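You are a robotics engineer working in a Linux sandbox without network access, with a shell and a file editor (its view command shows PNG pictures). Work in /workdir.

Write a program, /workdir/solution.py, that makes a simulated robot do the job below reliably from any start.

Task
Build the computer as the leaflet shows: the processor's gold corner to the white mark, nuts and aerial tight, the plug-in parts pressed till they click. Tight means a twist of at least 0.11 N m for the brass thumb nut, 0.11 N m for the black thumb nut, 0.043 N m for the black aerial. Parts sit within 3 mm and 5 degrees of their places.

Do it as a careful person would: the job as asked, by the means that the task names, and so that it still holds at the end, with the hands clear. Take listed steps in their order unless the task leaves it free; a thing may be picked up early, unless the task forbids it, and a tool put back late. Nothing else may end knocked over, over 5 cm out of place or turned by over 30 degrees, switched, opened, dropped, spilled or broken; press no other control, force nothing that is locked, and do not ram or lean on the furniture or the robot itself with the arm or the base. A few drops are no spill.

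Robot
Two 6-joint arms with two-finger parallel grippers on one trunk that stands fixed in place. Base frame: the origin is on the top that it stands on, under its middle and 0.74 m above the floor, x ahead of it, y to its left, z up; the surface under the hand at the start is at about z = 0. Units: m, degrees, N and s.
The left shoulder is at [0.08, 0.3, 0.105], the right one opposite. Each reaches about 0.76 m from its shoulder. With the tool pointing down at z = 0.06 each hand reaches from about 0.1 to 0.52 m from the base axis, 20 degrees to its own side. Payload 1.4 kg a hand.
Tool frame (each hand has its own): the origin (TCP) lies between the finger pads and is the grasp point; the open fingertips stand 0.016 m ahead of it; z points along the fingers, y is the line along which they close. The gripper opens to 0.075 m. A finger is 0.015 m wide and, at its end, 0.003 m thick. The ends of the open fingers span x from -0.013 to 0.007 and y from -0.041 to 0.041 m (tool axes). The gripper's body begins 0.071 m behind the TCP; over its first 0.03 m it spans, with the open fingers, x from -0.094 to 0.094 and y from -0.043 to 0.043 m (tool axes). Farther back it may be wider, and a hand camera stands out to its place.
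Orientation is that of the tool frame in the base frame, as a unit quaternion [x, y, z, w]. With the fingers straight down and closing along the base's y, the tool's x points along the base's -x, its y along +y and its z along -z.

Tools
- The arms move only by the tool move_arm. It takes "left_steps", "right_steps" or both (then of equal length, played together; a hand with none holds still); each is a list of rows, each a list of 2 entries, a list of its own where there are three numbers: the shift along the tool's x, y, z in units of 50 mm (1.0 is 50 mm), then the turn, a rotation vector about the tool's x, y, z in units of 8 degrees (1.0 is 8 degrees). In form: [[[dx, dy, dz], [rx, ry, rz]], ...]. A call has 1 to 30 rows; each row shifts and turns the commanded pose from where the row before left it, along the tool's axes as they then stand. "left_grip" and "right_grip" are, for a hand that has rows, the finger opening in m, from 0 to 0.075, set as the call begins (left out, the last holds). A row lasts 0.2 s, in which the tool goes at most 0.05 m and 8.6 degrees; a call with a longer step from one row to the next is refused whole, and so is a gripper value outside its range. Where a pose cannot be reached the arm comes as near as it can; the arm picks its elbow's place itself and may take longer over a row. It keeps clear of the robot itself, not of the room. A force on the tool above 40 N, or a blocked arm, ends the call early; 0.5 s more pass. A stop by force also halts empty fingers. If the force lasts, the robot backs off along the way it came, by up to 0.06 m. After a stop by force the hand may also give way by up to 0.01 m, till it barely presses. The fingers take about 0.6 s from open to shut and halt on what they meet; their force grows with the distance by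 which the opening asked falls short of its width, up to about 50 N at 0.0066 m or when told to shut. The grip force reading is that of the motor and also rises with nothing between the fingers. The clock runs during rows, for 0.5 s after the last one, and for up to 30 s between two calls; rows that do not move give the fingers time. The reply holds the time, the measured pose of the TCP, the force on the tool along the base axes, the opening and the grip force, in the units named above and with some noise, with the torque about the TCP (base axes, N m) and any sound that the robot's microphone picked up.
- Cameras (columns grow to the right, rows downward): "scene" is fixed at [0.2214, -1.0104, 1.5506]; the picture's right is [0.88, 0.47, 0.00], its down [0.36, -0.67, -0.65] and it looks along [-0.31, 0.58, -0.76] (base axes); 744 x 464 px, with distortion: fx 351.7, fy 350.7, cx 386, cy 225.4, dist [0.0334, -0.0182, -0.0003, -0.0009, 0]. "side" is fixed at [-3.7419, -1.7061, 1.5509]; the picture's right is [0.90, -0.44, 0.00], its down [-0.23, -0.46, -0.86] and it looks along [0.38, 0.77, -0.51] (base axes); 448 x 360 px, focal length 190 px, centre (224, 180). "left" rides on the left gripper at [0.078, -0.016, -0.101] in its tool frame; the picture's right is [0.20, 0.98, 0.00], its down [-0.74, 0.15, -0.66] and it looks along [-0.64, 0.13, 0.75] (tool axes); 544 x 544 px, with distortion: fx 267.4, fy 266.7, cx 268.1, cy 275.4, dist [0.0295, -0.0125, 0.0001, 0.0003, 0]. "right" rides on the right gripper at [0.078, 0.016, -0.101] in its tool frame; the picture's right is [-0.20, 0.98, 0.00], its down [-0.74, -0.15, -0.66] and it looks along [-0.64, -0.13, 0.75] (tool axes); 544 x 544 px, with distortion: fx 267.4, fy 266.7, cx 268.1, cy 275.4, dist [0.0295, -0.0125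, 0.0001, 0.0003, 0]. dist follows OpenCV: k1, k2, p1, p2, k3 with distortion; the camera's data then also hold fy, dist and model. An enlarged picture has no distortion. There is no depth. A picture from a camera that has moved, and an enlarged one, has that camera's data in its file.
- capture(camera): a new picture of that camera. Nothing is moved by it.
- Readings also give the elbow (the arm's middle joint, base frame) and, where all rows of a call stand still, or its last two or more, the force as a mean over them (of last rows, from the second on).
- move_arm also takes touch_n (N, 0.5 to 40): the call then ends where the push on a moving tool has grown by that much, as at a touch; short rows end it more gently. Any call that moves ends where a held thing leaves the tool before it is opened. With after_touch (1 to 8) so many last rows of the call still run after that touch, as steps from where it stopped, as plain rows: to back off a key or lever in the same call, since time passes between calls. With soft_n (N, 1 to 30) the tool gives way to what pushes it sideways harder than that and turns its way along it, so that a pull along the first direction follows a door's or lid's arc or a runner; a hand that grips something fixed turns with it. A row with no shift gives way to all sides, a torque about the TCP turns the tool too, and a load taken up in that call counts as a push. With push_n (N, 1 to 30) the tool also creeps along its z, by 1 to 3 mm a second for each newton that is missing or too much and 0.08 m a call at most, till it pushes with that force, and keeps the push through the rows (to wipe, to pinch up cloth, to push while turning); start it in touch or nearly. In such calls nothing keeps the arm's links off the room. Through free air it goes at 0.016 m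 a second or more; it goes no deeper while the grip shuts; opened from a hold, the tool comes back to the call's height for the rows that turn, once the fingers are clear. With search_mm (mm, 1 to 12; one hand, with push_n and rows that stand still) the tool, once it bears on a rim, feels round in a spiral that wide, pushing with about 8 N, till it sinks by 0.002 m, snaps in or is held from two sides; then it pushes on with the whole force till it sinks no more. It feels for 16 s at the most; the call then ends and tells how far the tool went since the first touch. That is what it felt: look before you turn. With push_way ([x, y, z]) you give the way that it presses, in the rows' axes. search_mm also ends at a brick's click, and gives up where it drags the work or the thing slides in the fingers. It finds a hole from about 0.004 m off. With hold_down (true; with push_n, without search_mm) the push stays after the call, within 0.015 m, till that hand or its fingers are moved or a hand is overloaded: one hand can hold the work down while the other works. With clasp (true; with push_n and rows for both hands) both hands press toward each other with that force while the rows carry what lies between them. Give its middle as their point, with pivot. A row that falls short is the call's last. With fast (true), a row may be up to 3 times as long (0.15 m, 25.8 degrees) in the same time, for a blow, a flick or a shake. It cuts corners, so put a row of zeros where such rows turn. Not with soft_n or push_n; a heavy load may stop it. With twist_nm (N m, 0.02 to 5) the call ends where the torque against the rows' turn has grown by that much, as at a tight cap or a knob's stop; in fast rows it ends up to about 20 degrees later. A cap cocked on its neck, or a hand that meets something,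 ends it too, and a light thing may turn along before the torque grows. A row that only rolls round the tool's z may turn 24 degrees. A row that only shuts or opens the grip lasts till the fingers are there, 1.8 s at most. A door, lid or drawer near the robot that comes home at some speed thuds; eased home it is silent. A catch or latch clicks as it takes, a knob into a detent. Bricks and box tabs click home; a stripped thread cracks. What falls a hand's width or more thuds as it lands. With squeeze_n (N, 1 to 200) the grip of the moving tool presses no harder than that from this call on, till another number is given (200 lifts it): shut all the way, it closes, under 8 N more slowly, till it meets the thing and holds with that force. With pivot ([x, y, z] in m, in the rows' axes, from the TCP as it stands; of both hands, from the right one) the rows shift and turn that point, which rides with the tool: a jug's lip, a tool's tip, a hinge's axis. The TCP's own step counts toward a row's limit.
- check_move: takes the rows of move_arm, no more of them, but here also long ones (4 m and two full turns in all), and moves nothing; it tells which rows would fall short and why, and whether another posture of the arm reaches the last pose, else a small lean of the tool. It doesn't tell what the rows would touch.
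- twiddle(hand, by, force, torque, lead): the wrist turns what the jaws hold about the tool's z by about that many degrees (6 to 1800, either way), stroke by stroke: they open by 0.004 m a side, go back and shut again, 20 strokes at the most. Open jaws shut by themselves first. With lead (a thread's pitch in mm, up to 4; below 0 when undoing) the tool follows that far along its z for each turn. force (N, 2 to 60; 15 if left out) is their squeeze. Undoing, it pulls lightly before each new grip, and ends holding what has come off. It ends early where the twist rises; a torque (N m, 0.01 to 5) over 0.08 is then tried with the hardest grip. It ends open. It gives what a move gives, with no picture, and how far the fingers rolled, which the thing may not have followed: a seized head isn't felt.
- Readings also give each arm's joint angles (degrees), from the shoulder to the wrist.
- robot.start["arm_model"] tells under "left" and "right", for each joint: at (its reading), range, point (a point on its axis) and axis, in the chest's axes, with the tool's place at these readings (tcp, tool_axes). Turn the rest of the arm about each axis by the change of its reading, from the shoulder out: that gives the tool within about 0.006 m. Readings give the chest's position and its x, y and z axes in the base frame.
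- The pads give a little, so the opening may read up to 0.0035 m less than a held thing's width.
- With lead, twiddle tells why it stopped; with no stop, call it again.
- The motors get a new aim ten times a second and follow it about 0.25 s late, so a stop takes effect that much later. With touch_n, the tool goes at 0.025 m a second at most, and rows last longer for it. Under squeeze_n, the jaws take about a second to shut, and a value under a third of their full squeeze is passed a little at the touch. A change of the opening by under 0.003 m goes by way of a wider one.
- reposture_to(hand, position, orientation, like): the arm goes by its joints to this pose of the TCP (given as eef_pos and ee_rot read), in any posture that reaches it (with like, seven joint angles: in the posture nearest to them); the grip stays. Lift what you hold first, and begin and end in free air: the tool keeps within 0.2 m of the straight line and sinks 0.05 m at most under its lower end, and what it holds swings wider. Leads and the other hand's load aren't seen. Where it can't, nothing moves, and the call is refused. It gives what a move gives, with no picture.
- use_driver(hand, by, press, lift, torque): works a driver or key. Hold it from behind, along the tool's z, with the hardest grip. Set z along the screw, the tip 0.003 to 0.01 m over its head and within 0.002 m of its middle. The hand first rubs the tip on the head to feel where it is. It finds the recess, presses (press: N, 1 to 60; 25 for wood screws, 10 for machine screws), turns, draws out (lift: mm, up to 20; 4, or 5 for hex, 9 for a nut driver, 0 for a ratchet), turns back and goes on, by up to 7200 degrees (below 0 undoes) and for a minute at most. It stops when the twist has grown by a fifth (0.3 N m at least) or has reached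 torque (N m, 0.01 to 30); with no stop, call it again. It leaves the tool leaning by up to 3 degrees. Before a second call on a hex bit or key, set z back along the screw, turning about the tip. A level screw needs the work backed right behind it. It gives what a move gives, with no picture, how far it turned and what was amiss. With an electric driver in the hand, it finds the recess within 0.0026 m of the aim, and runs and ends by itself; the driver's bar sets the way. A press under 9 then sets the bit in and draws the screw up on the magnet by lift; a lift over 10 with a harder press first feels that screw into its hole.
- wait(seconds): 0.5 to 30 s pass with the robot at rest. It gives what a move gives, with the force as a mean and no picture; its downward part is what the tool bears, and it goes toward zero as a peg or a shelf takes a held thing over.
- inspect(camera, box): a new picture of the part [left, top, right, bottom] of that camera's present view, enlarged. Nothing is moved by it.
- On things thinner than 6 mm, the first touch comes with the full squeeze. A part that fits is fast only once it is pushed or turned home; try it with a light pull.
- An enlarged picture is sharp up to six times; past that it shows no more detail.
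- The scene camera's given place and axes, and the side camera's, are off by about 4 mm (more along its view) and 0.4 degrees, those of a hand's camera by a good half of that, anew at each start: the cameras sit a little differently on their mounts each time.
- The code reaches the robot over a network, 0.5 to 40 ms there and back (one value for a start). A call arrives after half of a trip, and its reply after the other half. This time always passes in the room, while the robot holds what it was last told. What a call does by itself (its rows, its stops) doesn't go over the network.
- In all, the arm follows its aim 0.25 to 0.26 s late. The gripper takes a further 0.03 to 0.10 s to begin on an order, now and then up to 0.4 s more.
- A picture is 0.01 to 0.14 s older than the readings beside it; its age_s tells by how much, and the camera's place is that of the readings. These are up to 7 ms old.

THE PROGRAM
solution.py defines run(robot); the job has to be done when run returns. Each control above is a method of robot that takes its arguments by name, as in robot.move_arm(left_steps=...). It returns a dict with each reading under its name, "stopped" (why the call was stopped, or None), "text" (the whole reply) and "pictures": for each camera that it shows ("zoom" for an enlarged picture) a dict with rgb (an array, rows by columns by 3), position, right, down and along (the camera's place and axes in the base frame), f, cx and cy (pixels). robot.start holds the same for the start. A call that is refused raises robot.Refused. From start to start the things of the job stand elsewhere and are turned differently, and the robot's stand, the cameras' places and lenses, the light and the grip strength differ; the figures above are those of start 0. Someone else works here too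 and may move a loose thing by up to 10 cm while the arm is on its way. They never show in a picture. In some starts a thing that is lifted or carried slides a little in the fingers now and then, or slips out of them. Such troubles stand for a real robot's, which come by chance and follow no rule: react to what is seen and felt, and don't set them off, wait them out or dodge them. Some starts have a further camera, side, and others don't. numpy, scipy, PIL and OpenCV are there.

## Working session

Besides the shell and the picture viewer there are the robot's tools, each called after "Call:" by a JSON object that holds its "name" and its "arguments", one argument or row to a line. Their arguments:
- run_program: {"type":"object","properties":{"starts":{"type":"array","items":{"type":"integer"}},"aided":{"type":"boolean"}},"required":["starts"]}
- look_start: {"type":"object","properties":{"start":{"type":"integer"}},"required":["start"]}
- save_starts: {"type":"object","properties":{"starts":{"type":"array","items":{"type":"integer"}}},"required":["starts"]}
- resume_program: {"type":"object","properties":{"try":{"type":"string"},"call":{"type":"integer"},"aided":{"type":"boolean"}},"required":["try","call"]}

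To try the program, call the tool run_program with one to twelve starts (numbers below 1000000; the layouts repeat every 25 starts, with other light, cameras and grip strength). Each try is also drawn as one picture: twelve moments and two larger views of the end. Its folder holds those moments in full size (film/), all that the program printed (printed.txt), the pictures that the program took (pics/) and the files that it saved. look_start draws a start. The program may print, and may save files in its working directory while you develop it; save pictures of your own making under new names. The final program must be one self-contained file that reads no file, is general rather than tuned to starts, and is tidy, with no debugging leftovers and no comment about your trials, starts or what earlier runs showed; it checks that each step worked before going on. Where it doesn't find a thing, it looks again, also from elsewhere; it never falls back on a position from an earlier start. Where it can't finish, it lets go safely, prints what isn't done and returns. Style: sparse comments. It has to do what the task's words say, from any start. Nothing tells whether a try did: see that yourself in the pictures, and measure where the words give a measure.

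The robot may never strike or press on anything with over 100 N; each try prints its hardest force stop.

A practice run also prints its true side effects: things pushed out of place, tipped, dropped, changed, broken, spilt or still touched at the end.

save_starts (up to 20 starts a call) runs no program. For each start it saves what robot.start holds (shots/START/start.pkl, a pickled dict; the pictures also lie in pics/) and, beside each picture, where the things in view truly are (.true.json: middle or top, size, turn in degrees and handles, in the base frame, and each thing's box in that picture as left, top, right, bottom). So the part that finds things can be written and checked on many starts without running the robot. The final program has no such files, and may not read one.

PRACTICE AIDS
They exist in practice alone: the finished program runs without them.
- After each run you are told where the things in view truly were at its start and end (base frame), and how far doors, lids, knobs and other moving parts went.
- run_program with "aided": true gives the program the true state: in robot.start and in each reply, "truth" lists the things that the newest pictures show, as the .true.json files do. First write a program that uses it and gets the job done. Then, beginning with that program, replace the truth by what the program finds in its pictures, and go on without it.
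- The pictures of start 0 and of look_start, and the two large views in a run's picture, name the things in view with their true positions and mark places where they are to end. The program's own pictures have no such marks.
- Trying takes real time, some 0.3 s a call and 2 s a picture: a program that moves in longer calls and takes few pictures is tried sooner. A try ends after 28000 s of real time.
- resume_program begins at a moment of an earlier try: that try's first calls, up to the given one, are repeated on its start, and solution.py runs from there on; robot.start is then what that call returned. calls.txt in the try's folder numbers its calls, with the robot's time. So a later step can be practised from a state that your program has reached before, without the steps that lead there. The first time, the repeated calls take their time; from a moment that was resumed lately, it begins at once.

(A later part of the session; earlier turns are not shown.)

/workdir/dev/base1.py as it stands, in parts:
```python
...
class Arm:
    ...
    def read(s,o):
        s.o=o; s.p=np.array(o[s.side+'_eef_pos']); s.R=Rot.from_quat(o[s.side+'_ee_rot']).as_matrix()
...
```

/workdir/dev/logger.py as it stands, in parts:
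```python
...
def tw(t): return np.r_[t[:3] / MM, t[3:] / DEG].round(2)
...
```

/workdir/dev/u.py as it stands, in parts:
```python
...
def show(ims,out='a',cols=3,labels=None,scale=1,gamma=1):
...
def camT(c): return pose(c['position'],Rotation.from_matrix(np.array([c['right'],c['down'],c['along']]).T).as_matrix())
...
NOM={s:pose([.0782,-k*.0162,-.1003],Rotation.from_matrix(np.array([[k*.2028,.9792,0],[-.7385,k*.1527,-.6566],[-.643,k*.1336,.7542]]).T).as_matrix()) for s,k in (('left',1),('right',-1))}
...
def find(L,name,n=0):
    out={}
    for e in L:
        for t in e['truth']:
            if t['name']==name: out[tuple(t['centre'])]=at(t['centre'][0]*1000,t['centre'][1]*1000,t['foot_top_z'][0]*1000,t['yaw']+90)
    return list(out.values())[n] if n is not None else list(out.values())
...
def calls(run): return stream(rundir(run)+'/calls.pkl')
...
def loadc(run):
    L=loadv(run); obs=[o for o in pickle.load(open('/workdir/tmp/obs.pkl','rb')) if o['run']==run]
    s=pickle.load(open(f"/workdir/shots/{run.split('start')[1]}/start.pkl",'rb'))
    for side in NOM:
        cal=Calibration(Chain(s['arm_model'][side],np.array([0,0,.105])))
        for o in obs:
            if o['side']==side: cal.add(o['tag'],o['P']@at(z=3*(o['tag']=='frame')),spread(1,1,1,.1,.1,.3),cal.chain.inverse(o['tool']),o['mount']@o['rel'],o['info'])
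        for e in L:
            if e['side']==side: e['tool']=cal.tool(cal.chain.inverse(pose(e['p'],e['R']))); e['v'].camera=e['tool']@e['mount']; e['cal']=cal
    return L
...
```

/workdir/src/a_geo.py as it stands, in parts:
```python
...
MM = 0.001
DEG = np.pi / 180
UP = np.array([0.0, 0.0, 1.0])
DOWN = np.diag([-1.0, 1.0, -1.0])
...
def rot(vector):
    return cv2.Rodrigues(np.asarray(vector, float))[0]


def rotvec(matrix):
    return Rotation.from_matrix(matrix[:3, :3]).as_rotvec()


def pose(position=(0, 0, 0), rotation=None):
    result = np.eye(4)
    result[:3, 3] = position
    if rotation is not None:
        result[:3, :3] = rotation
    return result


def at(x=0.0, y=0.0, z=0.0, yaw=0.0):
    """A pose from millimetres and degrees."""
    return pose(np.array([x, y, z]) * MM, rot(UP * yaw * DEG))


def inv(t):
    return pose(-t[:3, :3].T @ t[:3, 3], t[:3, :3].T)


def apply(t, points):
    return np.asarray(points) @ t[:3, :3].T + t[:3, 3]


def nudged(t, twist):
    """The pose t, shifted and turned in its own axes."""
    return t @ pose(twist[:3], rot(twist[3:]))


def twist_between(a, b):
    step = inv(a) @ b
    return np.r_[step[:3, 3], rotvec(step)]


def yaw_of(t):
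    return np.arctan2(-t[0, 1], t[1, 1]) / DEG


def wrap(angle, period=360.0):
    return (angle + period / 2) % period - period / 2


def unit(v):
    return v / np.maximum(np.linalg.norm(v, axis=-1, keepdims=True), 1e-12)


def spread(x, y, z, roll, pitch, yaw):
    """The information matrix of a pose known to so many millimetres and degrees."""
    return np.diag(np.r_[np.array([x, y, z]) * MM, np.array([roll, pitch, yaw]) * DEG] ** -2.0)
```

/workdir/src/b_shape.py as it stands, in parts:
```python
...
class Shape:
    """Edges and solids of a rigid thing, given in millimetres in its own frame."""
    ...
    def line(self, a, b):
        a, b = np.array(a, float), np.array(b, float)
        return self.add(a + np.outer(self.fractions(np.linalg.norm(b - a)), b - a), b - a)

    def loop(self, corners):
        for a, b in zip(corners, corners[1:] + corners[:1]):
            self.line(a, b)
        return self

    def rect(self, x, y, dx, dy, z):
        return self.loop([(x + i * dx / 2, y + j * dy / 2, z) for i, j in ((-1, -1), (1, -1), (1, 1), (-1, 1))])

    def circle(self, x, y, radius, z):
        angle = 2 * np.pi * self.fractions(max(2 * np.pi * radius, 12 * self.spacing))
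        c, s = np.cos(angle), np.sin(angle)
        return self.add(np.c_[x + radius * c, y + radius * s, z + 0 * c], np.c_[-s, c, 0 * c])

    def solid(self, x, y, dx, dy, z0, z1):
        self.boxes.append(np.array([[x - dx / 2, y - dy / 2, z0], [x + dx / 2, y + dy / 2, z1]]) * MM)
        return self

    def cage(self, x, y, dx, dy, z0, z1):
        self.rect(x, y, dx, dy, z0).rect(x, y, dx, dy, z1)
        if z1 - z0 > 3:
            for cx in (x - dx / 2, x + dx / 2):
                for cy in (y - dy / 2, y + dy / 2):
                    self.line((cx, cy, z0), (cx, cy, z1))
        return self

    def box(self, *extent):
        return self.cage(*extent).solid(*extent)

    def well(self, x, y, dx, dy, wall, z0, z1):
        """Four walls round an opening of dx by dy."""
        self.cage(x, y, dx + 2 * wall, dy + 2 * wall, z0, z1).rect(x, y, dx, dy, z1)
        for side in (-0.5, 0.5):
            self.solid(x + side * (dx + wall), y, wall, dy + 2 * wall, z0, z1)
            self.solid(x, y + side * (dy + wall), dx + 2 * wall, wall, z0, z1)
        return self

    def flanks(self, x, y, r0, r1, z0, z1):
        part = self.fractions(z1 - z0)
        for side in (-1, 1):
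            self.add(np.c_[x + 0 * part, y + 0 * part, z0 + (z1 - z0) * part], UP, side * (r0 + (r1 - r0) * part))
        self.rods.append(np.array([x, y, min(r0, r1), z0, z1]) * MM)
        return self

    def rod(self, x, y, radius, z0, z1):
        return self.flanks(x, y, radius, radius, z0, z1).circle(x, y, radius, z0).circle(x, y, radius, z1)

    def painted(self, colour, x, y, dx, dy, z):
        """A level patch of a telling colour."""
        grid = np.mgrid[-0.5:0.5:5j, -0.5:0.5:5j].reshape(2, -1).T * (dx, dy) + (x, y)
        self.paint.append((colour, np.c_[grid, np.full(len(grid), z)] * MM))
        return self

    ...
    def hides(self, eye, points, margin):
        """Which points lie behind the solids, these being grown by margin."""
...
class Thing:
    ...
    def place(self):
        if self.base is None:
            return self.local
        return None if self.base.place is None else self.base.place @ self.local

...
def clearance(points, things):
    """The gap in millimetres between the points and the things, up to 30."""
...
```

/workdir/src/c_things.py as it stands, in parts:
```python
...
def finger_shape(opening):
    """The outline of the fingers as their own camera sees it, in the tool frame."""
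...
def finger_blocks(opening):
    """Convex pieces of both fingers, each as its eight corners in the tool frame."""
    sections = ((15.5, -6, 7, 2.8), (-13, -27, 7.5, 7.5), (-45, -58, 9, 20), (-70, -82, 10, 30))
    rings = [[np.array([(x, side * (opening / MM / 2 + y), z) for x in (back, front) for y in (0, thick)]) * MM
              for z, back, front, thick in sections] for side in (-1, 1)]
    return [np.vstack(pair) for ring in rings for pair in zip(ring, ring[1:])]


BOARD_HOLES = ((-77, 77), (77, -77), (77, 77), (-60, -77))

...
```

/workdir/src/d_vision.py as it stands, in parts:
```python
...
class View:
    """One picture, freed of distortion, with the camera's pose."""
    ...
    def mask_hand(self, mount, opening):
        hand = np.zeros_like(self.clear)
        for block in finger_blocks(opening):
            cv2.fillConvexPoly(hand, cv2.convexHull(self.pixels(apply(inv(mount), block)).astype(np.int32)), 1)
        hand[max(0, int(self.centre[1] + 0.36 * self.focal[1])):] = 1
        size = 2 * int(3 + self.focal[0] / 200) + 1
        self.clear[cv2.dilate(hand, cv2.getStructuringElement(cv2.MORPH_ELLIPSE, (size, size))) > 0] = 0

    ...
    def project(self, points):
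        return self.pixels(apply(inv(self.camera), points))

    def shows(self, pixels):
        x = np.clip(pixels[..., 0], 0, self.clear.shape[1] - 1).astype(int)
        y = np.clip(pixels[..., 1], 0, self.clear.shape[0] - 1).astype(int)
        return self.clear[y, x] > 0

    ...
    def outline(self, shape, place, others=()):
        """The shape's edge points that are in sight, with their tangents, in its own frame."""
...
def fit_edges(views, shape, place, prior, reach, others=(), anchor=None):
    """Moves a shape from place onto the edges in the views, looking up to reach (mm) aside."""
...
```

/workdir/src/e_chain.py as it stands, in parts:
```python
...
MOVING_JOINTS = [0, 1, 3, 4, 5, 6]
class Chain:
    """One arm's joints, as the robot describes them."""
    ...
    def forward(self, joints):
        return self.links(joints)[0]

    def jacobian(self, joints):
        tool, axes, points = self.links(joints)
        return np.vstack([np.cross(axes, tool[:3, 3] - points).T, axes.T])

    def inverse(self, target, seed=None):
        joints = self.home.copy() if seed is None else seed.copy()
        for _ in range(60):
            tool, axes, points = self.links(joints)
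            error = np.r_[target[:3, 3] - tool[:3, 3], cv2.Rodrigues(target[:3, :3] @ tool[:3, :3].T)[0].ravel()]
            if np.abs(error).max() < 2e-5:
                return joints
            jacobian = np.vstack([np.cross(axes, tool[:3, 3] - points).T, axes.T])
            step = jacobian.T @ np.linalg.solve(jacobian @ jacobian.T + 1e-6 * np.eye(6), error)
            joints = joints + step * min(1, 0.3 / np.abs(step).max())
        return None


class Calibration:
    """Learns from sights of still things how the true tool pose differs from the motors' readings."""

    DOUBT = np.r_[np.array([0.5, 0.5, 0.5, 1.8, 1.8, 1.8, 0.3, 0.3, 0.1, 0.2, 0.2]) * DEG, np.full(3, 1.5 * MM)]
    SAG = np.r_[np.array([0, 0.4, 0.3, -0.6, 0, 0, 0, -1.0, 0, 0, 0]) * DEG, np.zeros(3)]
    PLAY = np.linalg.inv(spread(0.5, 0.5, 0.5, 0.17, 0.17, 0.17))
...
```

View /workdir/tmp/a.png

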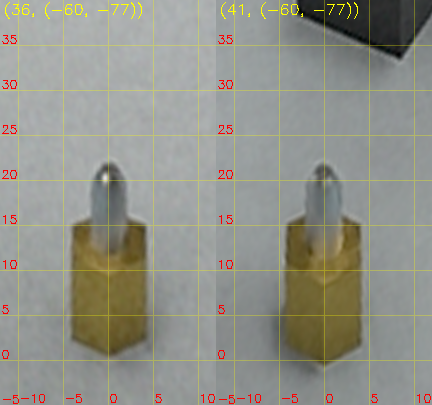

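```bash
cd /workdir && python - <<'E'
s=open('src/b_shape.py').read()
s=s.replace('''    def painted(self, colour, x, y, dx, dy, z):
        """A level patch of a telling colour."""''','''    def painted(self, warm, x, y, dx, dy, z):
        """A level patch that is warm in colour (yellow to red) or is not."""''').replace("self.paint.append((colour,","self.paint.append((warm,")
open('src/b_shape.py','w').write(s)
s=open('src/c_things.py').read()
i=s.index('BOARD_HOLES =')
s=s[:i]+'''def hand_points(opening):
    """Points all over the hand and its camera, in the tool frame."""
    def fill(corners, counts):
        weights = [np.c_[1 - part, part] for part in map(lambda n: np.linspace(0, 1, n), counts)]
        return np.einsum("ai,bj,ck,ijkd->abcd", *weights, corners.reshape(2, 2, 2, 3)).reshape(-1, 3)

    points = [fill(block, (10, 7, 2)) for block in finger_blocks(opening)]
    for xs, ys, zs in (((-45, 12), (-45, 45), (-71, -100)), ((-90, -45), (-30, 30), (-71, -130)),
                       ((72, 100), (-30, 30), (-97, -125))):
        points.append(fill(np.array([(x, y, z) for x in xs for y in ys for z in zs]) * MM, (7, 9, 3)))
    return np.vstack(points)


BOARD_HOLES = ((-77, 77), (77, -77), (77, 77), (-60, -77))


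def fixture_shape():
    """The robot's own pole and shoulders."""
    return Shape(20).rod(0, 0, 52, 0, 500).rod(60, 300, 42, 0, 150).rod(60, -300, 42, 0, 150)


def frame_shape():
    shape = Shape(3).rect(0, 0, 200, 300, 0).solid(0, 0, 199, 299, -6, -0.3).painted(False, 0, 50, 100, 100, 0)
    for x in (-80, -42):
        shape.well(x, -98, 13.3, 73.8, 1.45, 0, 23.3)
    shape.cage(42, -98, 100.6, 60.6, 0, 10.5)
    for side in (-1, 1):
        shape.solid(42 + side * 49.3, -98, 2, 60.6, 0, 10.5).solid(42, -98 + side * 29.3, 100.6, 2, 0, 10.5)
    shape.spacing = 1.5
    for (x, y), top in zip(BOARD_HOLES, (25, 25, 16, 16)):
        shape.rod(x, y + 55, 4.3, 0, 9.5).flanks(x, y + 55, 1.9, 1.9, 9.5, top)
    return shape


def board_shape():
    shape = Shape(2.5).rect(0, 0, 170, 170, 0).solid(0, 0, 170, 170, -1.6, 0)
    for x, y in BOARD_HOLES:
        shape.circle(x, y, 2.75, 0)
    for x, y, dx, dy in ((-40, 71, 12, 12), (-18, 71, 14, 8), (-50, -12, 10, 10), (30, -12, 16, 8), (0, -73, 40, 8)):
        shape.rect(x, y, dx + 0.5, dy + 0.5, 0.6)
    shape.loop([(-34.2, 62.2, 0), (-19.7, 62.2, 0), (-34.2, 47.7, 0)])
    shape.box(0, 28, 43.8, 43.8, 0, 5.3).rect(0, 28, 32.3, 32.3, 5.4).painted(True, 0, 28, 26, 26, 5.4)
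    for x in (-43, 43):
        shape.rod(x, 28, 3.4, 0, 37).flanks(x, 28, 1.9, 1.9, 37, 52)
    for y in (-30, -55):
        shape.box(3.2, y, 138, 8.4, 0, 6)
    shape.box(-76, 8, 8.35, 46.8, 0, 9.15).box(72, 16, 23.7, 61.4, 0, 23.5).box(72, 30, 11.2, 18.7, 23.5, 32.8)
    for k in range(5):
        shape.circle(4 + 9 * k, 74, 2.73, 7.5)
    return shape.flanks(72, -2, 2.75, 2.75, 27, 33)


def processor_shape():
    shape = Shape(1.2).rect(0, 0, 38, 38, 0.9).solid(0, 0, 38, 38, 0, 0.9).rect(0, 0, 35.2, 35.2, 4).solid(0, 0, 35.2, 35.2, 0, 4)
    shape.line((-2.4, 17.6, 4), (-17.6, 2.4, 4))
    return shape.painted(True, -13.5, 13.5, 5, 5, 4).painted(False, 5, -5, 20, 20, 4)


def sink_shape():
    shape = Shape(1.5).box(0, 0, 56, 56, 0, 30).painted(False, 0, 0, 50, 50, 30)
    for x in (-1, 1):
        shape.rect(x * 40.5, 0, 24.8, 21.3, 30).solid(x * 40.5, 0, 24.8, 21.3, 28, 30).circle(x * 43, 0, 2.95, 30)
        for y in (-1, 1):
            shape.flanks(x * 23.5, y * 23.5, 1.7, 1.7, 32, 38)
    return shape


def fan_shape():
    shape = Shape(1.5).box(0, 0, 55.7, 55.7, 0, 15).circle(0, 0, 26, 15).circle(0, 0, 10.4, 15)
    for x in (-23.4, 23.4):
        shape.circle(x, -23.4, 2.2, 15).circle(x, 23.4, 2.2, 15)
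    return shape.painted(False, 0, 0, 50, 50, 15)


def supply_shape():
    shape = Shape(2).box(0, 0, 94.5, 54.5, 0, 45).rect(-26, 0, 29, 42.5, 45)
    return shape.circle(20.1, 0, 21.15, 45).circle(20.1, 0, 21.75, 45).painted(True, -26, 0, 22, 34, 45).painted(False, 20, 0, 40, 40, 45)


def nut_shape(brass):
    shape = Shape(0.8).rod(0, 0, 10.6, 5, 15).circle(0, 0, 2.3, 15)
    return shape.painted(brass, 0, 0, 12, 12, 15)


def stand_shape():
    shape = Shape(2.5).rect(0, 0, 170, 170, 8).solid(0, 0, 170, 170, 0, 8).painted(True, 0, 0, 156, 156, 8)
    for y in (66, 30):
        shape.well(0, y, 135, 8.5, 3.56, 8, 26.4)
    for x in (24, 66):
        shape.well(x, -38, 11.6, 72.1, 3.56, 8, 24.4)
    return shape.well(-64, -12, 6.6, 13.9, 3.56, 8, 16.5).well(-16, -38, 3, 42, 3.56, 8, 16.6)


def memory_shape():
    return Shape(1.5).box(0, 0, 128, 6.2, 6, 34)


def disk_shape():
    shape = Shape(2).box(0, 0, 9.65, 70, 0, 100).line((-4.83, -27, 71.4), (-4.83, 27, 71.4))
    return shape.loop([(-4.83, -27, 41.4), (-4.83, 27, 41.4), (-4.83, 27, 91.4), (-4.83, -27, 91.4)])


def card_shape():
    shape = Shape(2).box(0, 0, 1.6, 92, 10, 62).box(-4.85, 0, 8.1, 34, 28, 60)
    return shape.box(-7.25, 38, 12.9, 20, 22, 38).box(-7.25, 38, 12.9, 20, 42, 58)


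def stick_shape():
    return Shape(1).box(0, 0, 7.6, 17, 12.2, 51.7).box(0, 0, 4.5, 12, 0, 12.2)


def aerial_shape():
    shape = Shape(1.5).rod(0, 0, 7.2, 0, 18)
    for k in range(4):
        shape.flanks(0, 0, 6.6 - 0.71 * k, 5.89 - 0.71 * k, 18 + 19.25 * k, 37.25 + 19.25 * k)
    return shape
'''
open('src/c_things.py','w').write(s)
s=open('src/d_vision.py').read()
s+='''

def colour_share(views, shape, place):
    """How much of the shape's worst patch has the colour that it should."""
    worst = 1.0
    for warm, points in shape.paint:
        agree = []
        for view in views:
            pixels = view.project(apply(place, points))
            pixels = pixels[view.shows(pixels) & ~shape.hides((inv(place) @ view.camera)[:3, 3], points, -0.1 * MM)]
            red, _, blue = view.image[pixels[:, 1].astype(int), pixels[:, 0].astype(int)].T
            agree.extend((red > 1.3 * blue + 4) == warm)
        worst = min(worst, np.mean(agree) if agree else 0.5)
    return worst


def edge_maps(views, height, corner, cell, size):
    """The strength of edges on a level plane, for eight directions."""
    maps = np.zeros((8, *size), np.float32)
    for view in views:
        into = inv(view.camera)
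        plane = np.c_[into[:3, 1] * cell / 2, into[:3, 0] * cell / 2, apply(into, np.r_[corner - cell / 4, height])]
        warp = np.array([[view.focal[0], 0, view.centre[0]], [0, view.focal[1], view.centre[1]], [0, 0, 1]]) @ plane
        blur = 0.2 * cell * view.focal[0] / max(view.camera[2, 3] - height, 0.05)
        layers = np.dstack([cv2.GaussianBlur(view.image, (0, 0), blur), view.clear.astype(np.float32)])
        flat = cv2.warpPerspective(layers, warp, (2 * size[1], 2 * size[0]), flags=cv2.INTER_LINEAR | cv2.WARP_INVERSE_MAP)
        flat = cv2.resize(flat, size[::-1], interpolation=cv2.INTER_AREA)
        x, y = np.ogrid[:size[0], :size[1]]
        x, y = corner[0] + x * cell - view.camera[0, 3], corner[1] + y * cell - view.camera[1, 3]
        drop = view.camera[2, 3] - height
        steep = (np.hypot(x, y) < 1.8 * drop) & (x * view.camera[0, 2] + y * view.camera[1, 2] > drop * view.camera[2, 2])
        usable = cv2.erode(((flat[..., 3] > 0.99) & steep).astype(np.uint8), None)
        dx, dy = (cv2.Sobel(flat[..., :3], -1, *order, scale=0.25) for order in ((0, 1), (1, 0)))
        xx, yy, xy = (dx * dx).sum(2), (dy * dy).sum(2), (dx * dy).sum(2)
        strength = usable * np.clip(np.sqrt(xx + yy) / (6 + 0.05 * flat[..., :3].mean(2)) - 0.5, 0, 1) / (xx + yy + 1e-6)
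        for k in range(8):
            facing = (yy - xx) * np.cos(k * np.pi / 4) - 2 * xy * np.sin(k * np.pi / 4)
            maps[k] = np.maximum(maps[k], strength * (1.6 * facing - 0.5 * (xx + yy)))
    return np.array([cv2.dilate(layer, None) * 0.7 + layer * 0.3 for layer in maps.clip(0, 1)])


def candidates(views, shape, lying, area, count):
    """Poses within the area at which the shape's level edges agree best with the views; lying is its pose at the origin."""
    points, tangents = apply(lying, shape.points), shape.tangents @ lying[:3, :3].T
    keep = (np.abs(tangents[:, 2]) < 0.1) & ~shape.hides(apply(inv(lying), 9 * UP), shape.points, -0.01 * MM)
    points, tangents = points[keep], tangents[keep]
    radius = np.linalg.norm(points[:, :2], axis=1).max()
    cell = max(radius / 25, 1.2 * MM)
    levels = np.round(points[:, 2] / cell)
    common = sorted(set(levels), key=lambda level: -np.sum(levels == level))[:2]
    chosen = np.flatnonzero(np.isin(levels, common))
    chosen = chosen[np.linspace(0, len(chosen) - 1, 80).astype(int)]
    rim = int(radius / cell) + 2
    corner, inner = area[0] - rim * cell, np.ceil((area[1] - area[0]) / cell).astype(int)
    maps = {level: edge_maps(views, points[levels == level, 2].mean(), corner, cell, tuple(inner + 2 * rim)) for level in common}
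    peaks = []
    for yaw in range(0, 360 if radius > 15 * MM else 1, 5):
        turn = rot(UP * yaw * DEG)
        cells = np.round(points[chosen] @ turn.T / cell).astype(int) + rim
        ways = np.round((np.arctan2(tangents[chosen, 1], tangents[chosen, 0]) / DEG + yaw) / 22.5).astype(int) % 8
        score = np.zeros(inner, np.float32)
        for (i, j, _), way, level in zip(cells, ways, levels[chosen]):
            score += maps[level][way, i:i + inner[0], j:j + inner[1]]
        for _ in range(count):
            i, j = np.unravel_index(score.argmax(), score.shape)
            peaks.append((score[i, j], area[0] + np.array([i, j]) * cell, yaw))
            score[max(i - 5, 0):i + 6, max(j - 5, 0):j + 6] = 0
    best = []
    for _, spot, yaw in sorted(peaks, key=lambda peak: -peak[0]):
        if len(best) < count and all(np.linalg.norm(spot - other) > 4 * cell or abs(wrap(yaw - angle)) > 20 for other, angle in best):
            best.append((spot, yaw))
    return [at(*spot / MM, yaw=yaw) @ lying for spot, yaw in best], cell / MM
'''
open('src/d_vision.py','w').write(s)
E
sed -i "s/o\['P'\]@at(z=3\*(o\['tag'\]=='frame'))/o['P']@at(z=3*(o['tag']=='frame'))/" dev/u.py
./py <<'E'
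import time
for r in (1,4,20):
    L=loadc(f'008_start{r}'); Vs=[e['v'] for e in L if e['tag']=='scan']
    for name,S,z in (('computer frame',frame_shape(),7),('main board',board_shape(),23.6),('parts stand',stand_shape(),0),('power supply',supply_shape(),0),('heat sink',sink_shape(),0),('cooling fan',fan_shape(),0),('processor',processor_shape(),16),('brass thumb nut',nut_shape(True),0)):
        t=time.time(); C,cell=candidates(Vs,S,at(z=z),np.array([[.03,-.6],[.6,.6]]),8); t1=time.time()-t
        T=find(L,name,None); out=[]
        for c in C:
            vs=sorted(Vs,key=lambda v:-len(v.outline(S,c)[0])/np.linalg.norm(v.camera[:3,3]-c[:3,3]))[:2]
            f=fit_edges(vs,S,c,spread(20,20,1.5,.3,.3,10),2*cell)
            d=min(np.linalg.norm((f.place-P)[:2,3]) for P in T)/MM
            out.append(f'{d:.0f}/{wrap(yaw_of(f.place)-yaw_of(T[0])):.0f} {f.share:.2f} {colour_share(vs,S,f.place):.1f}')
        print(name[:8],round(t1,1),round(time.time()-t,1),' | '.join(out))
E
```

```text
computer 0.4 1.0 1/0 0.91 1.0 | 199/178 0.32 1.0 | 21/-178 0.28 1.0 | 245/98 0.30 1.0 | 315/-88 0.39 0.8 | 318/84 0.19 0.2 | 238/25 0.29 0.7 | 282/78 0.36 0.9
main boa 0.5 1.1 1/-0 0.91 1.0 | 548/178 0.39 0.7 | 515/-180 0.36 0.8 | 25/-0 0.40 0.2 | 365/1 0.23 0.0 | 526/-164 0.35 0.5 | 356/170 0.23 0.0 | 559/-177 0.36 0.6
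parts st 0.6 1.5 545/177 0.40 0.1 | 2/-0 0.62 0.9 | 522/-174 0.33 0.1 | 155/180 0.27 0.1 | 16/-13 0.40 0.8 | 22/-6 0.39 0.6 | 38/-0 0.42 0.7 | 534/-93 0.39 0.1
power su 0.9 1.1 475/3 0.53 0.0 | 357/117 0.51 0.0 | 216/-58 0.30 0.0 | 531/95 0.35 0.0 | 518/24 0.36 0.0 | 158/21 0.41 0.0 | 608/-58 0.49 0.0 | 178/-155 0.30 0.0
heat sin 1.0 1.2 1/-180 0.90 1.0 | 1/0 0.90 1.0 | 606/-131 0.43 1.0 | 601/46 0.48 0.9 | 373/-55 0.46 1.0 | 372/124 0.47 1.0 | 596/33 0.53 0.8 | 604/-144 0.47 0.9
cooling  1.9 2.1 2/-179 0.95 1.0 | 2/1 0.95 1.0 | 2/-89 0.95 1.0 | 2/91 0.95 1.0 | 630/90 0.54 0.9 | 198/4 0.31 0.6 | 631/-1 0.55 0.9 | 640/-86 0.54 0.9
processo 5.2 5.3 2/-0 0.92 1.0 | 192/-114 0.63 0.1 | 189/-24 0.78 0.0 | 197/65 0.70 0.0 | 258/-125 0.69 0.0 | 190/-114 0.75 0.0 | 258/159 0.61 0.0 | 258/-25 0.70 0.4
brass th 1.7 1.8 0/18 0.93 1.0 | 1/18 0.88 1.0 | 134/18 0.87 0.0 | 60/18 0.85 0.0 | 609/18 0.56 0.0 | 578/18 0.42 0.0 | 209/18 0.46 0.0 | 111/18 0.33 1.0
computer 0.5 1.1 1/-0 0.86 1.0 | 237/-6 0.37 0.7 | 314/-96 0.31 0.8 | 2/180 0.28 1.0 | 323/87 0.22 0.3 | 159/81 0.27 0.9 | 462/179 0.31 1.0 | 450/179 0.22 1.0
main boa 0.8 1.5 0/0 0.92 1.0 | 559/170 0.42 0.7 | 532/-178 0.31 0.6 | 512/-179 0.28 0.9 | 555/-89 0.30 0.5 | 562/-170 0.31 0.5 | 500/-173 0.22 1.0 | 393/11 0.19 0.0
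parts st 0.7 1.7 1/-0 0.62 0.8 | 548/-176 0.43 0.0 | 22/-5 0.38 0.9 | 15/-1 0.48 0.7 | 526/-177 0.35 0.0 | 35/14 0.25 0.7 | 153/-173 0.27 0.1 | 36/14 0.33 0.7
power su 1.7 2.1 137/28 0.36 0.0 | 383/116 0.40 0.0 | 433/7 0.50 0.1 | 1/0 0.88 1.0 | 145/-146 0.28 0.0 | 378/114 0.47 0.0 | 441/-173 0.50 0.1 | 134/-150 0.40 0.0
heat sin 1.1 1.3 627/155 0.51 0.9 | 621/-36 0.48 0.8 | 621/144 0.48 0.8 | 610/160 0.43 0.5 | 603/145 0.38 0.3 | 629/-21 0.45 0.9 | 625/-30 0.39 0.7 | 628/150 0.36 0.8
cooling  2.1 2.3 1/0 0.88 1.0 | 1/-90 0.89 1.0 | 1/-180 0.89 1.0 | 1/90 0.89 1.0 | 752/-10 0.39 0.9 | 751/-104 0.30 0.9 | 750/79 0.31 0.9 | 141/29 0.44 0.4
processo 5.2 5.4 2/0 0.81 1.0 | 756/-128 0.56 0.0 | 2/90 0.75 0.0 | 509/8 0.53 0.0 | 756/-37 0.54 0.0 | 2/-90 0.75 0.0 | 138/-35 0.60 0.1 | 508/-172 0.59 0.0
brass th 1.7 1.9 240/36 0.84 0.0 | 118/36 0.88 0.0 | 150/36 0.41 0.0 | 211/36 0.24 1.0 | 472/36 0.36 0.3 | 240/36 0.45 0.0 | 650/36 0.69 0.0 | 179/36 0.43 1.0
computer 0.4 1.0 1/-0 0.89 1.0 | 261/94 0.36 1.0 | 213/177 0.33 1.0 | 314/-98 0.25 0.8 | 21/178 0.24 1.0 | 494/-177 0.19 1.0 | 327/-105 0.28 0.8 | 461/170 0.19 1.0
main boa 0.6 1.1 1/0 0.93 1.0 | 558/167 0.49 0.6 | 31/-2 0.31 0.0 | 548/-178 0.32 0.6 | 535/165 0.38 0.8 | 507/177 0.25 0.9 | 568/177 0.35 0.6 | 375/1 0.20 0.0
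parts st 0.5 1.4 1/-0 0.63 0.8 | 546/-174 0.26 0.1 | 566/-164 0.38 0.0 | 30/18 0.34 0.7 | 17/1 0.44 0.8 | 533/-167 0.35 0.0 | 38/19 0.35 0.6 | 34/-8 0.28 0.6
power su 1.1 1.3 334/69 0.36 0.0 | 482/-30 0.49 0.1 | 166/-12 0.39 0.0 | 353/-111 0.38 0.0 | 223/-104 0.33 0.0 | 488/152 0.50 0.1 | 577/-176 0.35 0.0 | 189/180 0.30 0.0
heat sin 1.0 1.3 2/180 0.81 1.0 | 2/-0 0.81 1.0 | 619/-179 0.49 0.9 | 619/1 0.49 0.9 | 8/-168 0.44 1.0 | 595/175 0.38 0.3 | 600/-174 0.36 0.5 | 8/12 0.44 1.0
cooling  2.0 2.2 528/122 0.53 0.8 | 527/-48 0.54 0.8 | 529/-148 0.56 0.8 | 528/32 0.53 0.9 | 213/-112 0.42 0.4 | 361/170 0.44 0.9 | 363/-2 0.42 0.9 | 527/39 0.54 0.9
processo 5.2 5.3 2/0 0.84 1.0 | 166/-78 0.67 0.1 | 166/102 0.69 0.1 | 161/-78 0.70 0.0 | 165/12 0.68 0.1 | 478/39 0.62 0.0 | 479/128 0.65 0.0 | 221/101 0.67 0.4
brass th 1.8 1.9 96/35 0.84 0.0 | 722/35 0.44 0.0 | 709/35 0.55 0.0 | 698/35 0.57 0.0 | 515/35 0.29 0.0 | 695/35 0.50 0.1 | 694/35 0.47 0.3 | 220/35 0.40 0.0
```

```bash
cd /workdir && python - <<'E'
s=open('src/a_geo.py').read()
s=s.replace('''def inv(t):''','''def raised(t, height):
    return at(z=height) @ t


def hand_pose(x, y, z, yaw, lean=0.0):
    """The tool with the middle of its fingertips at x, y, z, leaning its camera's side down."""
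    return at(x, y, z, yaw) @ pose(rotation=rot([0, -lean * DEG, 0]) @ DOWN) @ at(z=-8)


def inv(t):''')
open('src/a_geo.py','w').write(s)
s=open('src/e_chain.py').read()
s=s.replace('''                return joints
            jacobian''','''                return wrap(joints, 2 * np.pi)
            jacobian''').replace('''        return None


class Cal''','''        return None

    def margin(self, joints):
        """Degrees to the nearest joint limit or to a stretched elbow."""
        return min((joints - self.limits[:, 0]).min(), (self.limits[:, 1] - joints).min(), (joints[2] - 26 * DEG) / 2) / DEG


class Cal''').replace("for _ in range(60):","for _ in range(30):")
open('src/e_chain.py','w').write(s)
E
cat > src/f_arm.py <<'E'


# ---------------------------------------------------------------- arms

class Trouble(Exception):
    """A step did not go as it should."""


class Arm:
    def __init__(self, robot, side, things):
        self.robot, self.side, self.things = robot, side, things
        self.outward = 1 if side == "left" else -1
        self.chain = Chain(robot.start["arm_model"][side], np.array(robot.start["chest position"]))
        self.calibration = Calibration(self.chain)
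        self.shift = np.eye(4)
        self.trim = np.zeros(6)
        self.heard = ""
        self.absorb(robot.start)
        self.command = self.joints.copy()
        picture = robot.start["pictures"][side]
        axes = Rotation.from_matrix(np.array([picture["right"], picture["down"], picture["along"]]).T)
        self.mount = inv(self.chain.forward(self.joints)) @ pose(picture["position"], axes.as_matrix())
        self.lens = View(picture, np.eye(4))

    def absorb(self, reply):
        reading = pose(reply[f"{self.side}_eef_pos"], Rotation.from_quat(reply[f"{self.side}_ee_rot"]).as_matrix())
        rounded = np.array(reply[f"{self.side}_joint angles"])[MOVING_JOINTS] * DEG
        exact = self.chain.inverse(reading, rounded)
        self.joints = rounded if exact is None else exact
        self.opening = reply[f"{self.side}_opening"]
        self.force = np.array(reply[f"{self.side}_contact_force"])
        self.torque = np.array(reply[f"{self.side}_ft_torque"])
        self.heard += reply.get("text", "")
        self.refresh()

    def refresh(self):
        self.place = self.shift @ self.calibration.tool(self.joints)

    def load(self):
        return [thing for thing in self.things if thing.base is self]

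    def surroundings(self, *without):
        return [thing for thing in self.things if thing.place is not None and thing.base is not self and thing not in without]

    def solve(self, tool, seed=None):
        joints = self.calibration.joints(inv(self.shift) @ tool, seed)
        return joints if joints is not None and self.chain.margin(joints) > 0 else None

    def eased(self, tool):
        """Joint angles for a pose, with the tool leaning outward as far as that takes."""
        axis = unit(np.cross(tool[:3, 3] - self.chain.points[0], UP))
        for lean in range(0, 75, 3):
            joints = self.solve(pose(tool[:3, 3], rot(axis * lean * DEG) @ tool[:3, :3]))
            if joints is not None and self.chain.margin(joints) > 1.5:
                return joints
        return None

    def between(self, stations, pace):
        """Joint angles through the stations, pace millimetres a row at most."""
        path = []
        for a, b in zip(stations, stations[1:]):
            speed = max(np.linalg.norm(self.chain.jacobian(joints)[:3] @ (b - a)) for joints in (a, (a + b) / 2, b))
            turn = max(np.linalg.norm(self.chain.jacobian(joints)[3:] @ (b - a)) for joints in (a, b))
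            count = int(max(speed / MM / pace, turn / DEG / 7, np.abs(b - a).max() / DEG / 9)) + 1
            path += [a + (b - a) * (k + 1) / count for k in range(count)]
        return path

    def send(self, stations, pace=30, rest=2, grip=None, **options):
        """Commands the joints through the stations, and tells whether all rows were played."""
        path = self.between([self.command, *stations], pace) + [[self.command, *stations][-1]] * rest
        poses = [self.chain.forward(joints) for joints in [self.command, *path]]
        steps = [twist_between(a, b) for a, b in zip(poses, poses[1:])]
        rows = [[(step[:3] / 0.05).round(6).tolist(), (step[3:] / DEG / 8).round(6).tolist()] for step in steps]
        if grip is not None:
            options[f"{self.side}_grip"] = float(np.clip(grip * MM, 0, 0.075))
        for first in range(0, len(rows), 30):
            reply = self.robot.move_arm(**{f"{self.side}_steps": rows[first:first + 30]}, **options)
            self.absorb(reply)
            if reply["stopped"] or "out of reach" in reply["text"] or "would meet" in reply["text"]:
                self.command = self.joints.copy()
                return False
        self.command = path[-1]
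        return True

    def go(self, *tools, **options):
        """Moves in straight lines through the poses."""
        stations, last = [], self.shift @ self.calibration.tool(self.command - self.trim)
        for tool in tools:
            step = twist_between(last, tool)
            count = int(max(np.linalg.norm(step[:3]) / (10 * MM), np.linalg.norm(step[3:]) / (5 * DEG))) + 1
            for k in range(count):
                stations.append(self.solve(nudged(last, step * (k + 1) / count), (stations or [self.command])[-1]))
                if stations[-1] is None:
                    raise Trouble(f"the {self.side} arm cannot reach that far")
            last = tool
        return self.send([joints + self.trim for joints in stations], **options)

    def grip(self, opening, **options):
        self.send([], rest=5, grip=opening, **options)

    def climb(self, joints, height):
        """Joint angles on the way straight up to a height."""
        tool = self.shift @ self.calibration.tool(joints)
        rise = height - tool[2, 3] / MM
        stations = [self.eased(raised(tool, part)) for part in np.linspace(0, rise, int(rise / 25) + 2)[1:]] if rise > 0 else []
        return [joints] + [station for station in stations if station is not None]

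    def travel(self, tool, grip=None):
        """Goes up, over whatever is in the way, and down to the pose."""
        self.shift = np.eye(4)
        self.refresh()
        goal = self.solve(tool)
        goal = self.eased(tool) if goal is None else goal
        if goal is None:
            raise Trouble(f"the {self.side} arm cannot reach that far")
        points = np.vstack([hand_points(0.075)[::3], *(apply(part.local, part.shape.points) for part in self.load())])
        for height in (90, 120, 150, 180, 220, 260):
            up, down = self.climb(self.joints, height), self.climb(goal, height)
            swept = np.vstack([apply(self.calibration.tool(joints), points) for joints in self.between([up[-1], down[-1]], 20)])
            if swept[:, 2].min() > 60 * MM and clearance(swept, self.surroundings()) > 22:
                break
        self.trim = self.sag(goal, sum(part.weight for part in self.load()))
        if not self.send([joints + self.trim for joints in up[1:] + down[::-1]], rest=3, grip=grip):
            raise Trouble(f"the {self.side} arm was stopped on its way")

    def sag(self, joints, weight):
        return self.chain.jacobian(joints)[2] * weight / STIFFNESS

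    def steer(self, tool, point, gain=0.6):
        """Trims the command so that a point in the tool's axes comes to rest where it would with the tool at this pose."""
        miss = apply(tool, point) - apply(self.place, point)
        turn = rotvec(tool[:3, :3] @ self.place[:3, :3].T)
        turn -= turn.clip(-0.12 * DEG, 0.12 * DEG)
        wanted = np.r_[miss - np.cross(turn, self.place[:3, :3] @ point), turn]
        self.trim = self.trim + gain * np.linalg.solve(self.chain.jacobian(self.joints), wanted)
        return miss / MM

    def settle(self, tool, point, heights):
        """Comes down to a pose in small steps, which keeps the joints' friction on one side."""
        for height in heights:
            if not self.go(raised(tool, height), pace=6):
                raise Trouble(f"the {self.side} arm was stopped on its way down")
            miss = self.steer(raised(tool, height), point)
        return miss

    def look(self, points=None, box=None):
        """A view from the hand's camera, enlarged round the points if any are given."""
        camera = self.place @ self.mount
        if points is not None:
            size = len(self.lens.rgb)
            pixels = self.lens.pixels(apply(inv(camera), points)).clip(0, size)
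            half = np.clip(np.ptp(pixels, axis=0).max() / 2 + 25, 60, size / 2)
            middle = np.clip((pixels.min(0) + pixels.max(0)) / 2, half, size - half)
            box = np.r_[middle - half, middle + half].round().tolist() if half < 0.4 * size else None
        if box is None:
            view = View(self.robot.capture(camera=self.side)["pictures"][self.side], camera)
        else:
            view = View(self.robot.inspect(camera=self.side, box=box)["pictures"]["zoom"], camera)
        view.mask_hand(self.mount, self.opening)
        return view

    def calibrate_mount(self):
        self.grip(60)
        view = View(self.robot.inspect(camera=self.side, box=[170, 190, 370, 390])["pictures"]["zoom"], np.eye(4))
        fit = fit_edges([view], finger_shape(self.opening), inv(self.mount), spread(2, 2, 2, 0.25, 0.25, 0.25), 7)
        if fit.share > 0.4:
            self.mount = inv(fit.place)

    def viewpoint(self, point, distance, yaw, lean):
        """The tool's pose that puts a point in the part of the picture which the fingers leave free."""
        tool = hand_pose(0, 0, 0, yaw, lean)
        for _ in range(3):
            tool[:3, 3] = point - tool[:3, :3] @ apply(self.mount, unit(np.array([0, -0.5, 1])) * distance * MM)
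            joints = self.eased(tool)
            tool = tool if joints is None else self.shift @ self.calibration.tool(joints)
        return tool

    def bearing(self, point):
        return np.arctan2(*(point - self.chain.points[0])[1::-1]) / DEG

    def polar(self, radius, bearing, height, lean=0, twist=0):
        return pose(self.chain.points[0] * [1, 1, 0], rot(UP * bearing * DEG)) @ hand_pose(radius, 0, height, twist, lean)

    def park(self):
        self.travel(self.polar(200, 40 * self.outward, 200, 12))
E
sed -i 's/^MOVING_JOINTS = .*/&\nSTIFFNESS = np.array([80.0, 80.0, 80.0, 10.0, 10.0, 10.0])/' src/e_chain.py
./py <<'E'
for c in calls('012_start1')[:3]+calls('011_start1')[54:56]: print(c[0],c[1],{k:(v if k!='pictures' else list(v)) for k,v in c[3].items() if k in('text','stopped','pictures','sound','sounds')}, [k for k in c[3] if not k.startswith(('left','right'))])
for S in (1,2,3):
  s=pickle.load(open(f'shots/{S}/start.pkl','rb')); print(tw(twist_between(NOM['left'],inv(pose(s['left_eef_pos'],Rotation.from_quat(s['left_ee_rot']).as_matrix()))@camT(s['pictures']['left']))))
E
grep -h -o "\[.*\(reach\|meet\).*" runs/00[5-9]*/log.txt runs/00[5-9]*/printed.txt | grep -o "\['.*" | cut -c1-400 | sort -u | head -5
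```

```text
0 start {'stopped': None, 'text': 't: 0.0\nleft_eef_pos: [0.3976, 0.2966, 0.1114]\nleft_ee_rot: [0.0, 1.0, -0.003, -0.01]\nleft_contact_force: [0.5, -1.3, -1.0]\nleft_ft_torque: [0.0, -0.05, -0.02]\nleft_opening: 0.075\nleft_finger_force: 0.0\nleft_joint angles: [0.4, 25.7, 0.0, 76.2, 79.2, 89.7, 0.4]\nleft_elbow: [0.195, 0.2991, 0.3432]\nright_eef_pos: [0.3967, -0.2966, 0.12]\nright_ee_rot: [0.001, 1.0, 0.003, -0.017]\nright_contact_force: [0.0, -0.2, -0.6]\nright_ft_torque: [-0.03, -0.03, -0.02]\nright_opening: 0.075\nright_finger_force: 0.0\nright_joint angles: [0.4, 26.5, 0.0, 73.4, 82.2, 89.7, 0.4]\nright_elbow: [0.198, -0.2992, 0.3411]\nchest position: [-0.0001, 0.0001, 0.1051]\nchest axes: [[1.0, 0.0, 0.0], [0.0, 1.0, 0.0], [0.0, 0.0, 1.0]]', 'pictures': ['scene', 'right', 'left', 'side']} ['stopped', 'text', 't', 'chest position', 'chest axes', 'truth', 'pictures', 'arm_model']
1 move_arm {'stopped': None, 'text': "t: 3.6\nleft_eef_pos: [0.3315, 0.0509, 0.0989]\nleft_ee_rot: [0.35, 0.901, -0.093, 0.239]\nleft_contact_force: [1.3, 0.7, 0.9]\nleft_ft_torque: [0.05, 0.06, -0.06]\nleft_opening: 0.0\nleft_finger_force: 37.9\nleft_joint angles: [42.5, 4.0, 0.0, 108.7, 37.6, 89.9, 0.0]\nleft_elbow: [0.088, 0.274, 0.368]\nright_eef_pos: [0.3967, -0.2964, 0.12]\nright_ee_rot: [0.0, 1.0, 0.003, -0.018]\nright_contact_force: [-0.3, -0.1, -0.4]\nright_ft_torque: [0.01, 0.0, -0.01]\nright_opening: 0.075\nright_finger_force: 0.0\nright_joint angles: [0.4, 26.5, 0.0, 73.4, 82.2, 89.7, 0.4]\nright_elbow: [0.198, -0.2992, 0.3411]\nleft joints allow a turn about the tool's z of: [120.0, -120.0]\nchest position: [-0.0001, 0.0001, 0.1051]\nchest axes: [[1.0, 0.0, 0.0], [0.0, 1.0, 0.0], [0.0, 0.0, 1.0]]", 'pictures': []} ['stopped', 'text', 't', 'chest position', 'chest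 axes', 'truth', 'pictures']
2 move_arm {'stopped': None, 'text': "t: 5.3\nleft_eef_pos: [0.3312, 0.0507, 0.0525]\nleft_ee_rot: [0.35, 0.899, -0.096, 0.243]\nleft_contact_force: [-0.3, -0.5, 3.2]\nleft_ft_torque: [0.05, 0.08, 0.06]\nleft_opening: 0.0\nleft_finger_force: 37.4\nleft_joint angles: [42.5, 6.0, 0.0, 117.5, 26.2, 89.8, 0.0]\nleft_elbow: [0.0951, 0.268, 0.368]\nright_eef_pos: [0.3967, -0.2965, 0.12]\nright_ee_rot: [0.0, 1.0, 0.003, -0.018]\nright_contact_force: [-0.7, 0.0, 0.7]\nright_ft_torque: [-0.02, -0.01, 0.01]\nright_opening: 0.075\nright_finger_force: 0.1\nright_joint angles: [0.4, 26.5, 0.0, 73.4, 82.2, 89.7, 0.4]\nright_elbow: [0.198, -0.2992, 0.3411]\nleft joints allow a turn about the tool's z of: [120.0, -120.0]\nchest position: [-0.0001, 0.0001, 0.1051]\nchest axes: [[1.0, 0.0, 0.0], [0.0, 1.0, 0.0], [0.0, 0.0, 1.0]]", 'pictures': []} ['stopped', 'text', 't', 'chest position', 'chest axes', 'truth', 'pictures']
54 move_arm {'stopped': None, 'text': "t: 105.4\nleft_eef_pos: [0.3294, 0.0794, 0.1003]\nleft_ee_rot: [0.0, 1.0, 0.0, -0.003]\nleft_contact_force: [1.1, -0.6, 1.5]\nleft_mean force: [1.91, -1.05, 1.3]\nleft_ft_torque: [0.0, 0.03, -0.01]\nleft_opening: 0.075\nleft_finger_force: 0.1\nleft_joint angles: [35.1, 25.1, 0.0, 79.5, 75.7, 89.9, 35.1]\nleft_elbow: [0.168, 0.2239, 0.344]\nright_eef_pos: [0.3967, -0.2965, 0.1199]\nright_ee_rot: [0.0, 1.0, 0.003, -0.018]\nright_contact_force: [-0.3, 0.8, 0.4]\nright_mean force: [0.06, 0.14, -0.08]\nright_ft_torque: [0.0, -0.01, -0.01]\nright_opening: 0.075\nright_finger_force: 0.1\nright_joint angles: [0.4, 26.5, 0.0, 73.4, 82.2, 89.7, 0.4]\nright_elbow: [0.198, -0.2992, 0.3411]\nleft joints allow a turn about the tool's z of: [160.0, -80.0]\nchest position: [-0.0001, 0.0001, 0.1051]\nchest axes: [[1.0,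 0.0, 0.0], [0.0, 1.0, 0.0], [0.0, 0.0, 1.0]]", 'pictures': []} ['stopped', 'text', 't', 'chest position', 'chest axes', 'truth', 'pictures']
55 move_arm {'stopped': None, 'text': "t: 108.1\nleft_eef_pos: [0.3293, 0.0802, 0.1014]\nleft_ee_rot: [-0.001, 1.0, 0.001, -0.003]\nleft_contact_force: [1.2, -0.9, 0.4]\nleft_mean force: [0.84, -0.95, 0.44]\nleft_ft_torque: [-0.01, 0.03, 0.05]\nleft_opening: 0.075\nleft_finger_force: 0.0\nleft_joint angles: [35.0, 25.1, 0.0, 79.3, 76.0, 89.9, 35.1]\nleft_elbow: [0.168, 0.2239, 0.344]\nright_eef_pos: [0.3967, -0.2965, 0.1199]\nright_ee_rot: [0.0, 1.0, 0.003, -0.018]\nright_contact_force: [0.2, 1.0, -0.3]\nright_mean force: [0.13, 0.16, -0.14]\nright_ft_torque: [0.03, -0.01, 0.03]\nright_opening: 0.075\nright_finger_force: 0.0\nright_joint angles: [0.4, 26.5, 0.0, 73.4, 82.2, 89.7, 0.4]\nright_elbow: [0.198, -0.2992, 0.3411]\nleft joints allow a turn about the tool's z of: [160.0, -80.0]\nchest position: [-0.0001, 0.0001, 0.1051]\nchest axes: [[1.0, 0.0, 0.0], [0.0, 1.0, 0.0], [0.0, 0.0, 1.0]]", 'pictures': []} ['stopped', 'text', 't', 'chest position', 'chest axes', 'truth', 'pictures']
['left hand out of reach, approached as far as the arm can: row 1 (row 1: joint 4 at its end (1 is at the shoulder); short by 0.01 m and 3.0 degrees)']
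['left hand out of reach, approached as far as the arm can: row 1 (row 1: joint 4 at its end (1 is at the shoulder); short by 0.017 m and 1.0 degrees)']
['left hand out of reach, approached as far as the arm can: row 10 (row 10: joint 6 at its end (1 is at the shoulder); short by 0.001 m and 3.0 degrees)']
['left hand out of reach, approached as far as the arm can: row 11 (row 11: joint 4 at its end (1 is at the shoulder); short by 0.007 m and 3.0 degrees)']
['left hand out of reach, approached as far as the arm can: row 17 (row 17: joint 4 at its end (1 is at the shoulder); short by 0.003 m and 3.0 degrees)']Traceback (most recent call last):
  File "/workdir/dev/_tmp2883.py", line 4, in <module>
    s=pickle.load(open(f'shots/{S}/start.pkl','rb')); print(tw(twist_between(NOM['left'],inv(pose(s['left_eef_pos'],Rotation.from_quat(s['left_ee_rot']).as_matrix()))@camT(s['pictures']['left']))))
                  ~~~~^^^^^^^^^^^^^^^^^^^^^^^^^^^^^
FileNotFoundError: [Errno 2] No such file or directory: 'shots/1/start.pkl'
```

```bash
cd /workdir && cat py && cat >> dev/u.py <<'E'
class FakeRobot:
    def __init__(s,n=1): s.start=pickle.load(open(f'/workdir/shots/{n}/start.pkl','rb'))
def layout(n):
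    import json
    out={}
    for t in json.load(open(f'/workdir/shots/{n}/pics/000_scene.true.json'))['things']:
        out.setdefault(t['name'],[]).append(at(t['centre'][0]*1000,t['centre'][1]*1000,t['foot_top_z'][0]*1000,t['yaw']+90))
    return out
E
./py <<'E'
arm=Arm(FakeRobot(),'right',[])
print(tw(twist_between(NOM['right'],arm.mount)))
for z in (100,150,200,250,300):
    out=[]
    for r in (80,100,120,150,200,250,300,350):
        q=arm.eased(arm.polar(r,0,z,-15))
        out.append(None if q is None else round(np.degrees(np.arcsin(arm.calibration.tool(q)[0,2]))))
    print(z,out)
def cover(views,z=30):
    X,Y=np.mgrid[-.05:.65:.002,-.7:.2:.002]; im=np.zeros((*X.shape,3),np.uint8)
    for k,(r,b,h,l,t) in enumerate(views):
        q=arm.eased(arm.polar(r,b,h,l,t)); v=arm.lens; v.camera=arm.calibration.tool(q)@arm.mount; v.mask_hand(arm.mount,.075)
        P=np.dstack([X,Y,0*X+z*MM]); s=v.shows(v.project(P))&(np.hypot(X-v.camera[0,3],Y-v.camera[1,3])<1.8*(v.camera[2,3]-z*MM))
        im[s]+=30; cv2.drawContours(im,cv2.findContours(s.astype(np.uint8),0,1)[0],-1,[(255,0,0),(0,200,0),(0,0,255),(200,200,0),(0,200,200),(200,0,200),(99,99,0)][k],1)
    for n in range(25):
        for name,Ps in layout(n).items():
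            for P in Ps: cv2.circle(im,(int((-abs(P[1,3])+.7)/.002),int((P[0,3]+.05)/.002)),1,(255,255,255),-1)
    return im[::-1,::-1]
show([cover([(130,45,200,0,0),(130,-25,200,0,0),(260,-25,200,0,0),(260,10,200,0,0),(260,45,200,0,0)]),cover([(120,50,220,0,0),(120,-30,220,0,0),(180,10,220,8,0),(240,-30,220,10,0),(300,5,220,10,0),(240,50,220,10,0)])],scale=1.6)
E
```

```text
#!/bin/bash
# run stdin with dev utils loaded
cd /workdir/dev; (echo "from u import *"; cat) > /workdir/dev/_tmp$$.py; python /workdir/dev/_tmp$$.py "$@"; rm /workdir/dev/_tmp$$.py
[-0.19 -0.24  0.7   0.06 -0.09 -0.13]
100 [-15, -15, -15, -15, -15, -15, -9, -3]
150 [18, 12, 6, 0, -3, 0, 3, 6]
200 [36, 30, 24, 18, 12, 12, 12, 15]
250 [48, 42, 36, 33, 27, 24, 24, 24]
300 [57, 51, 48, 42, 36, 33, 33, 36]
```

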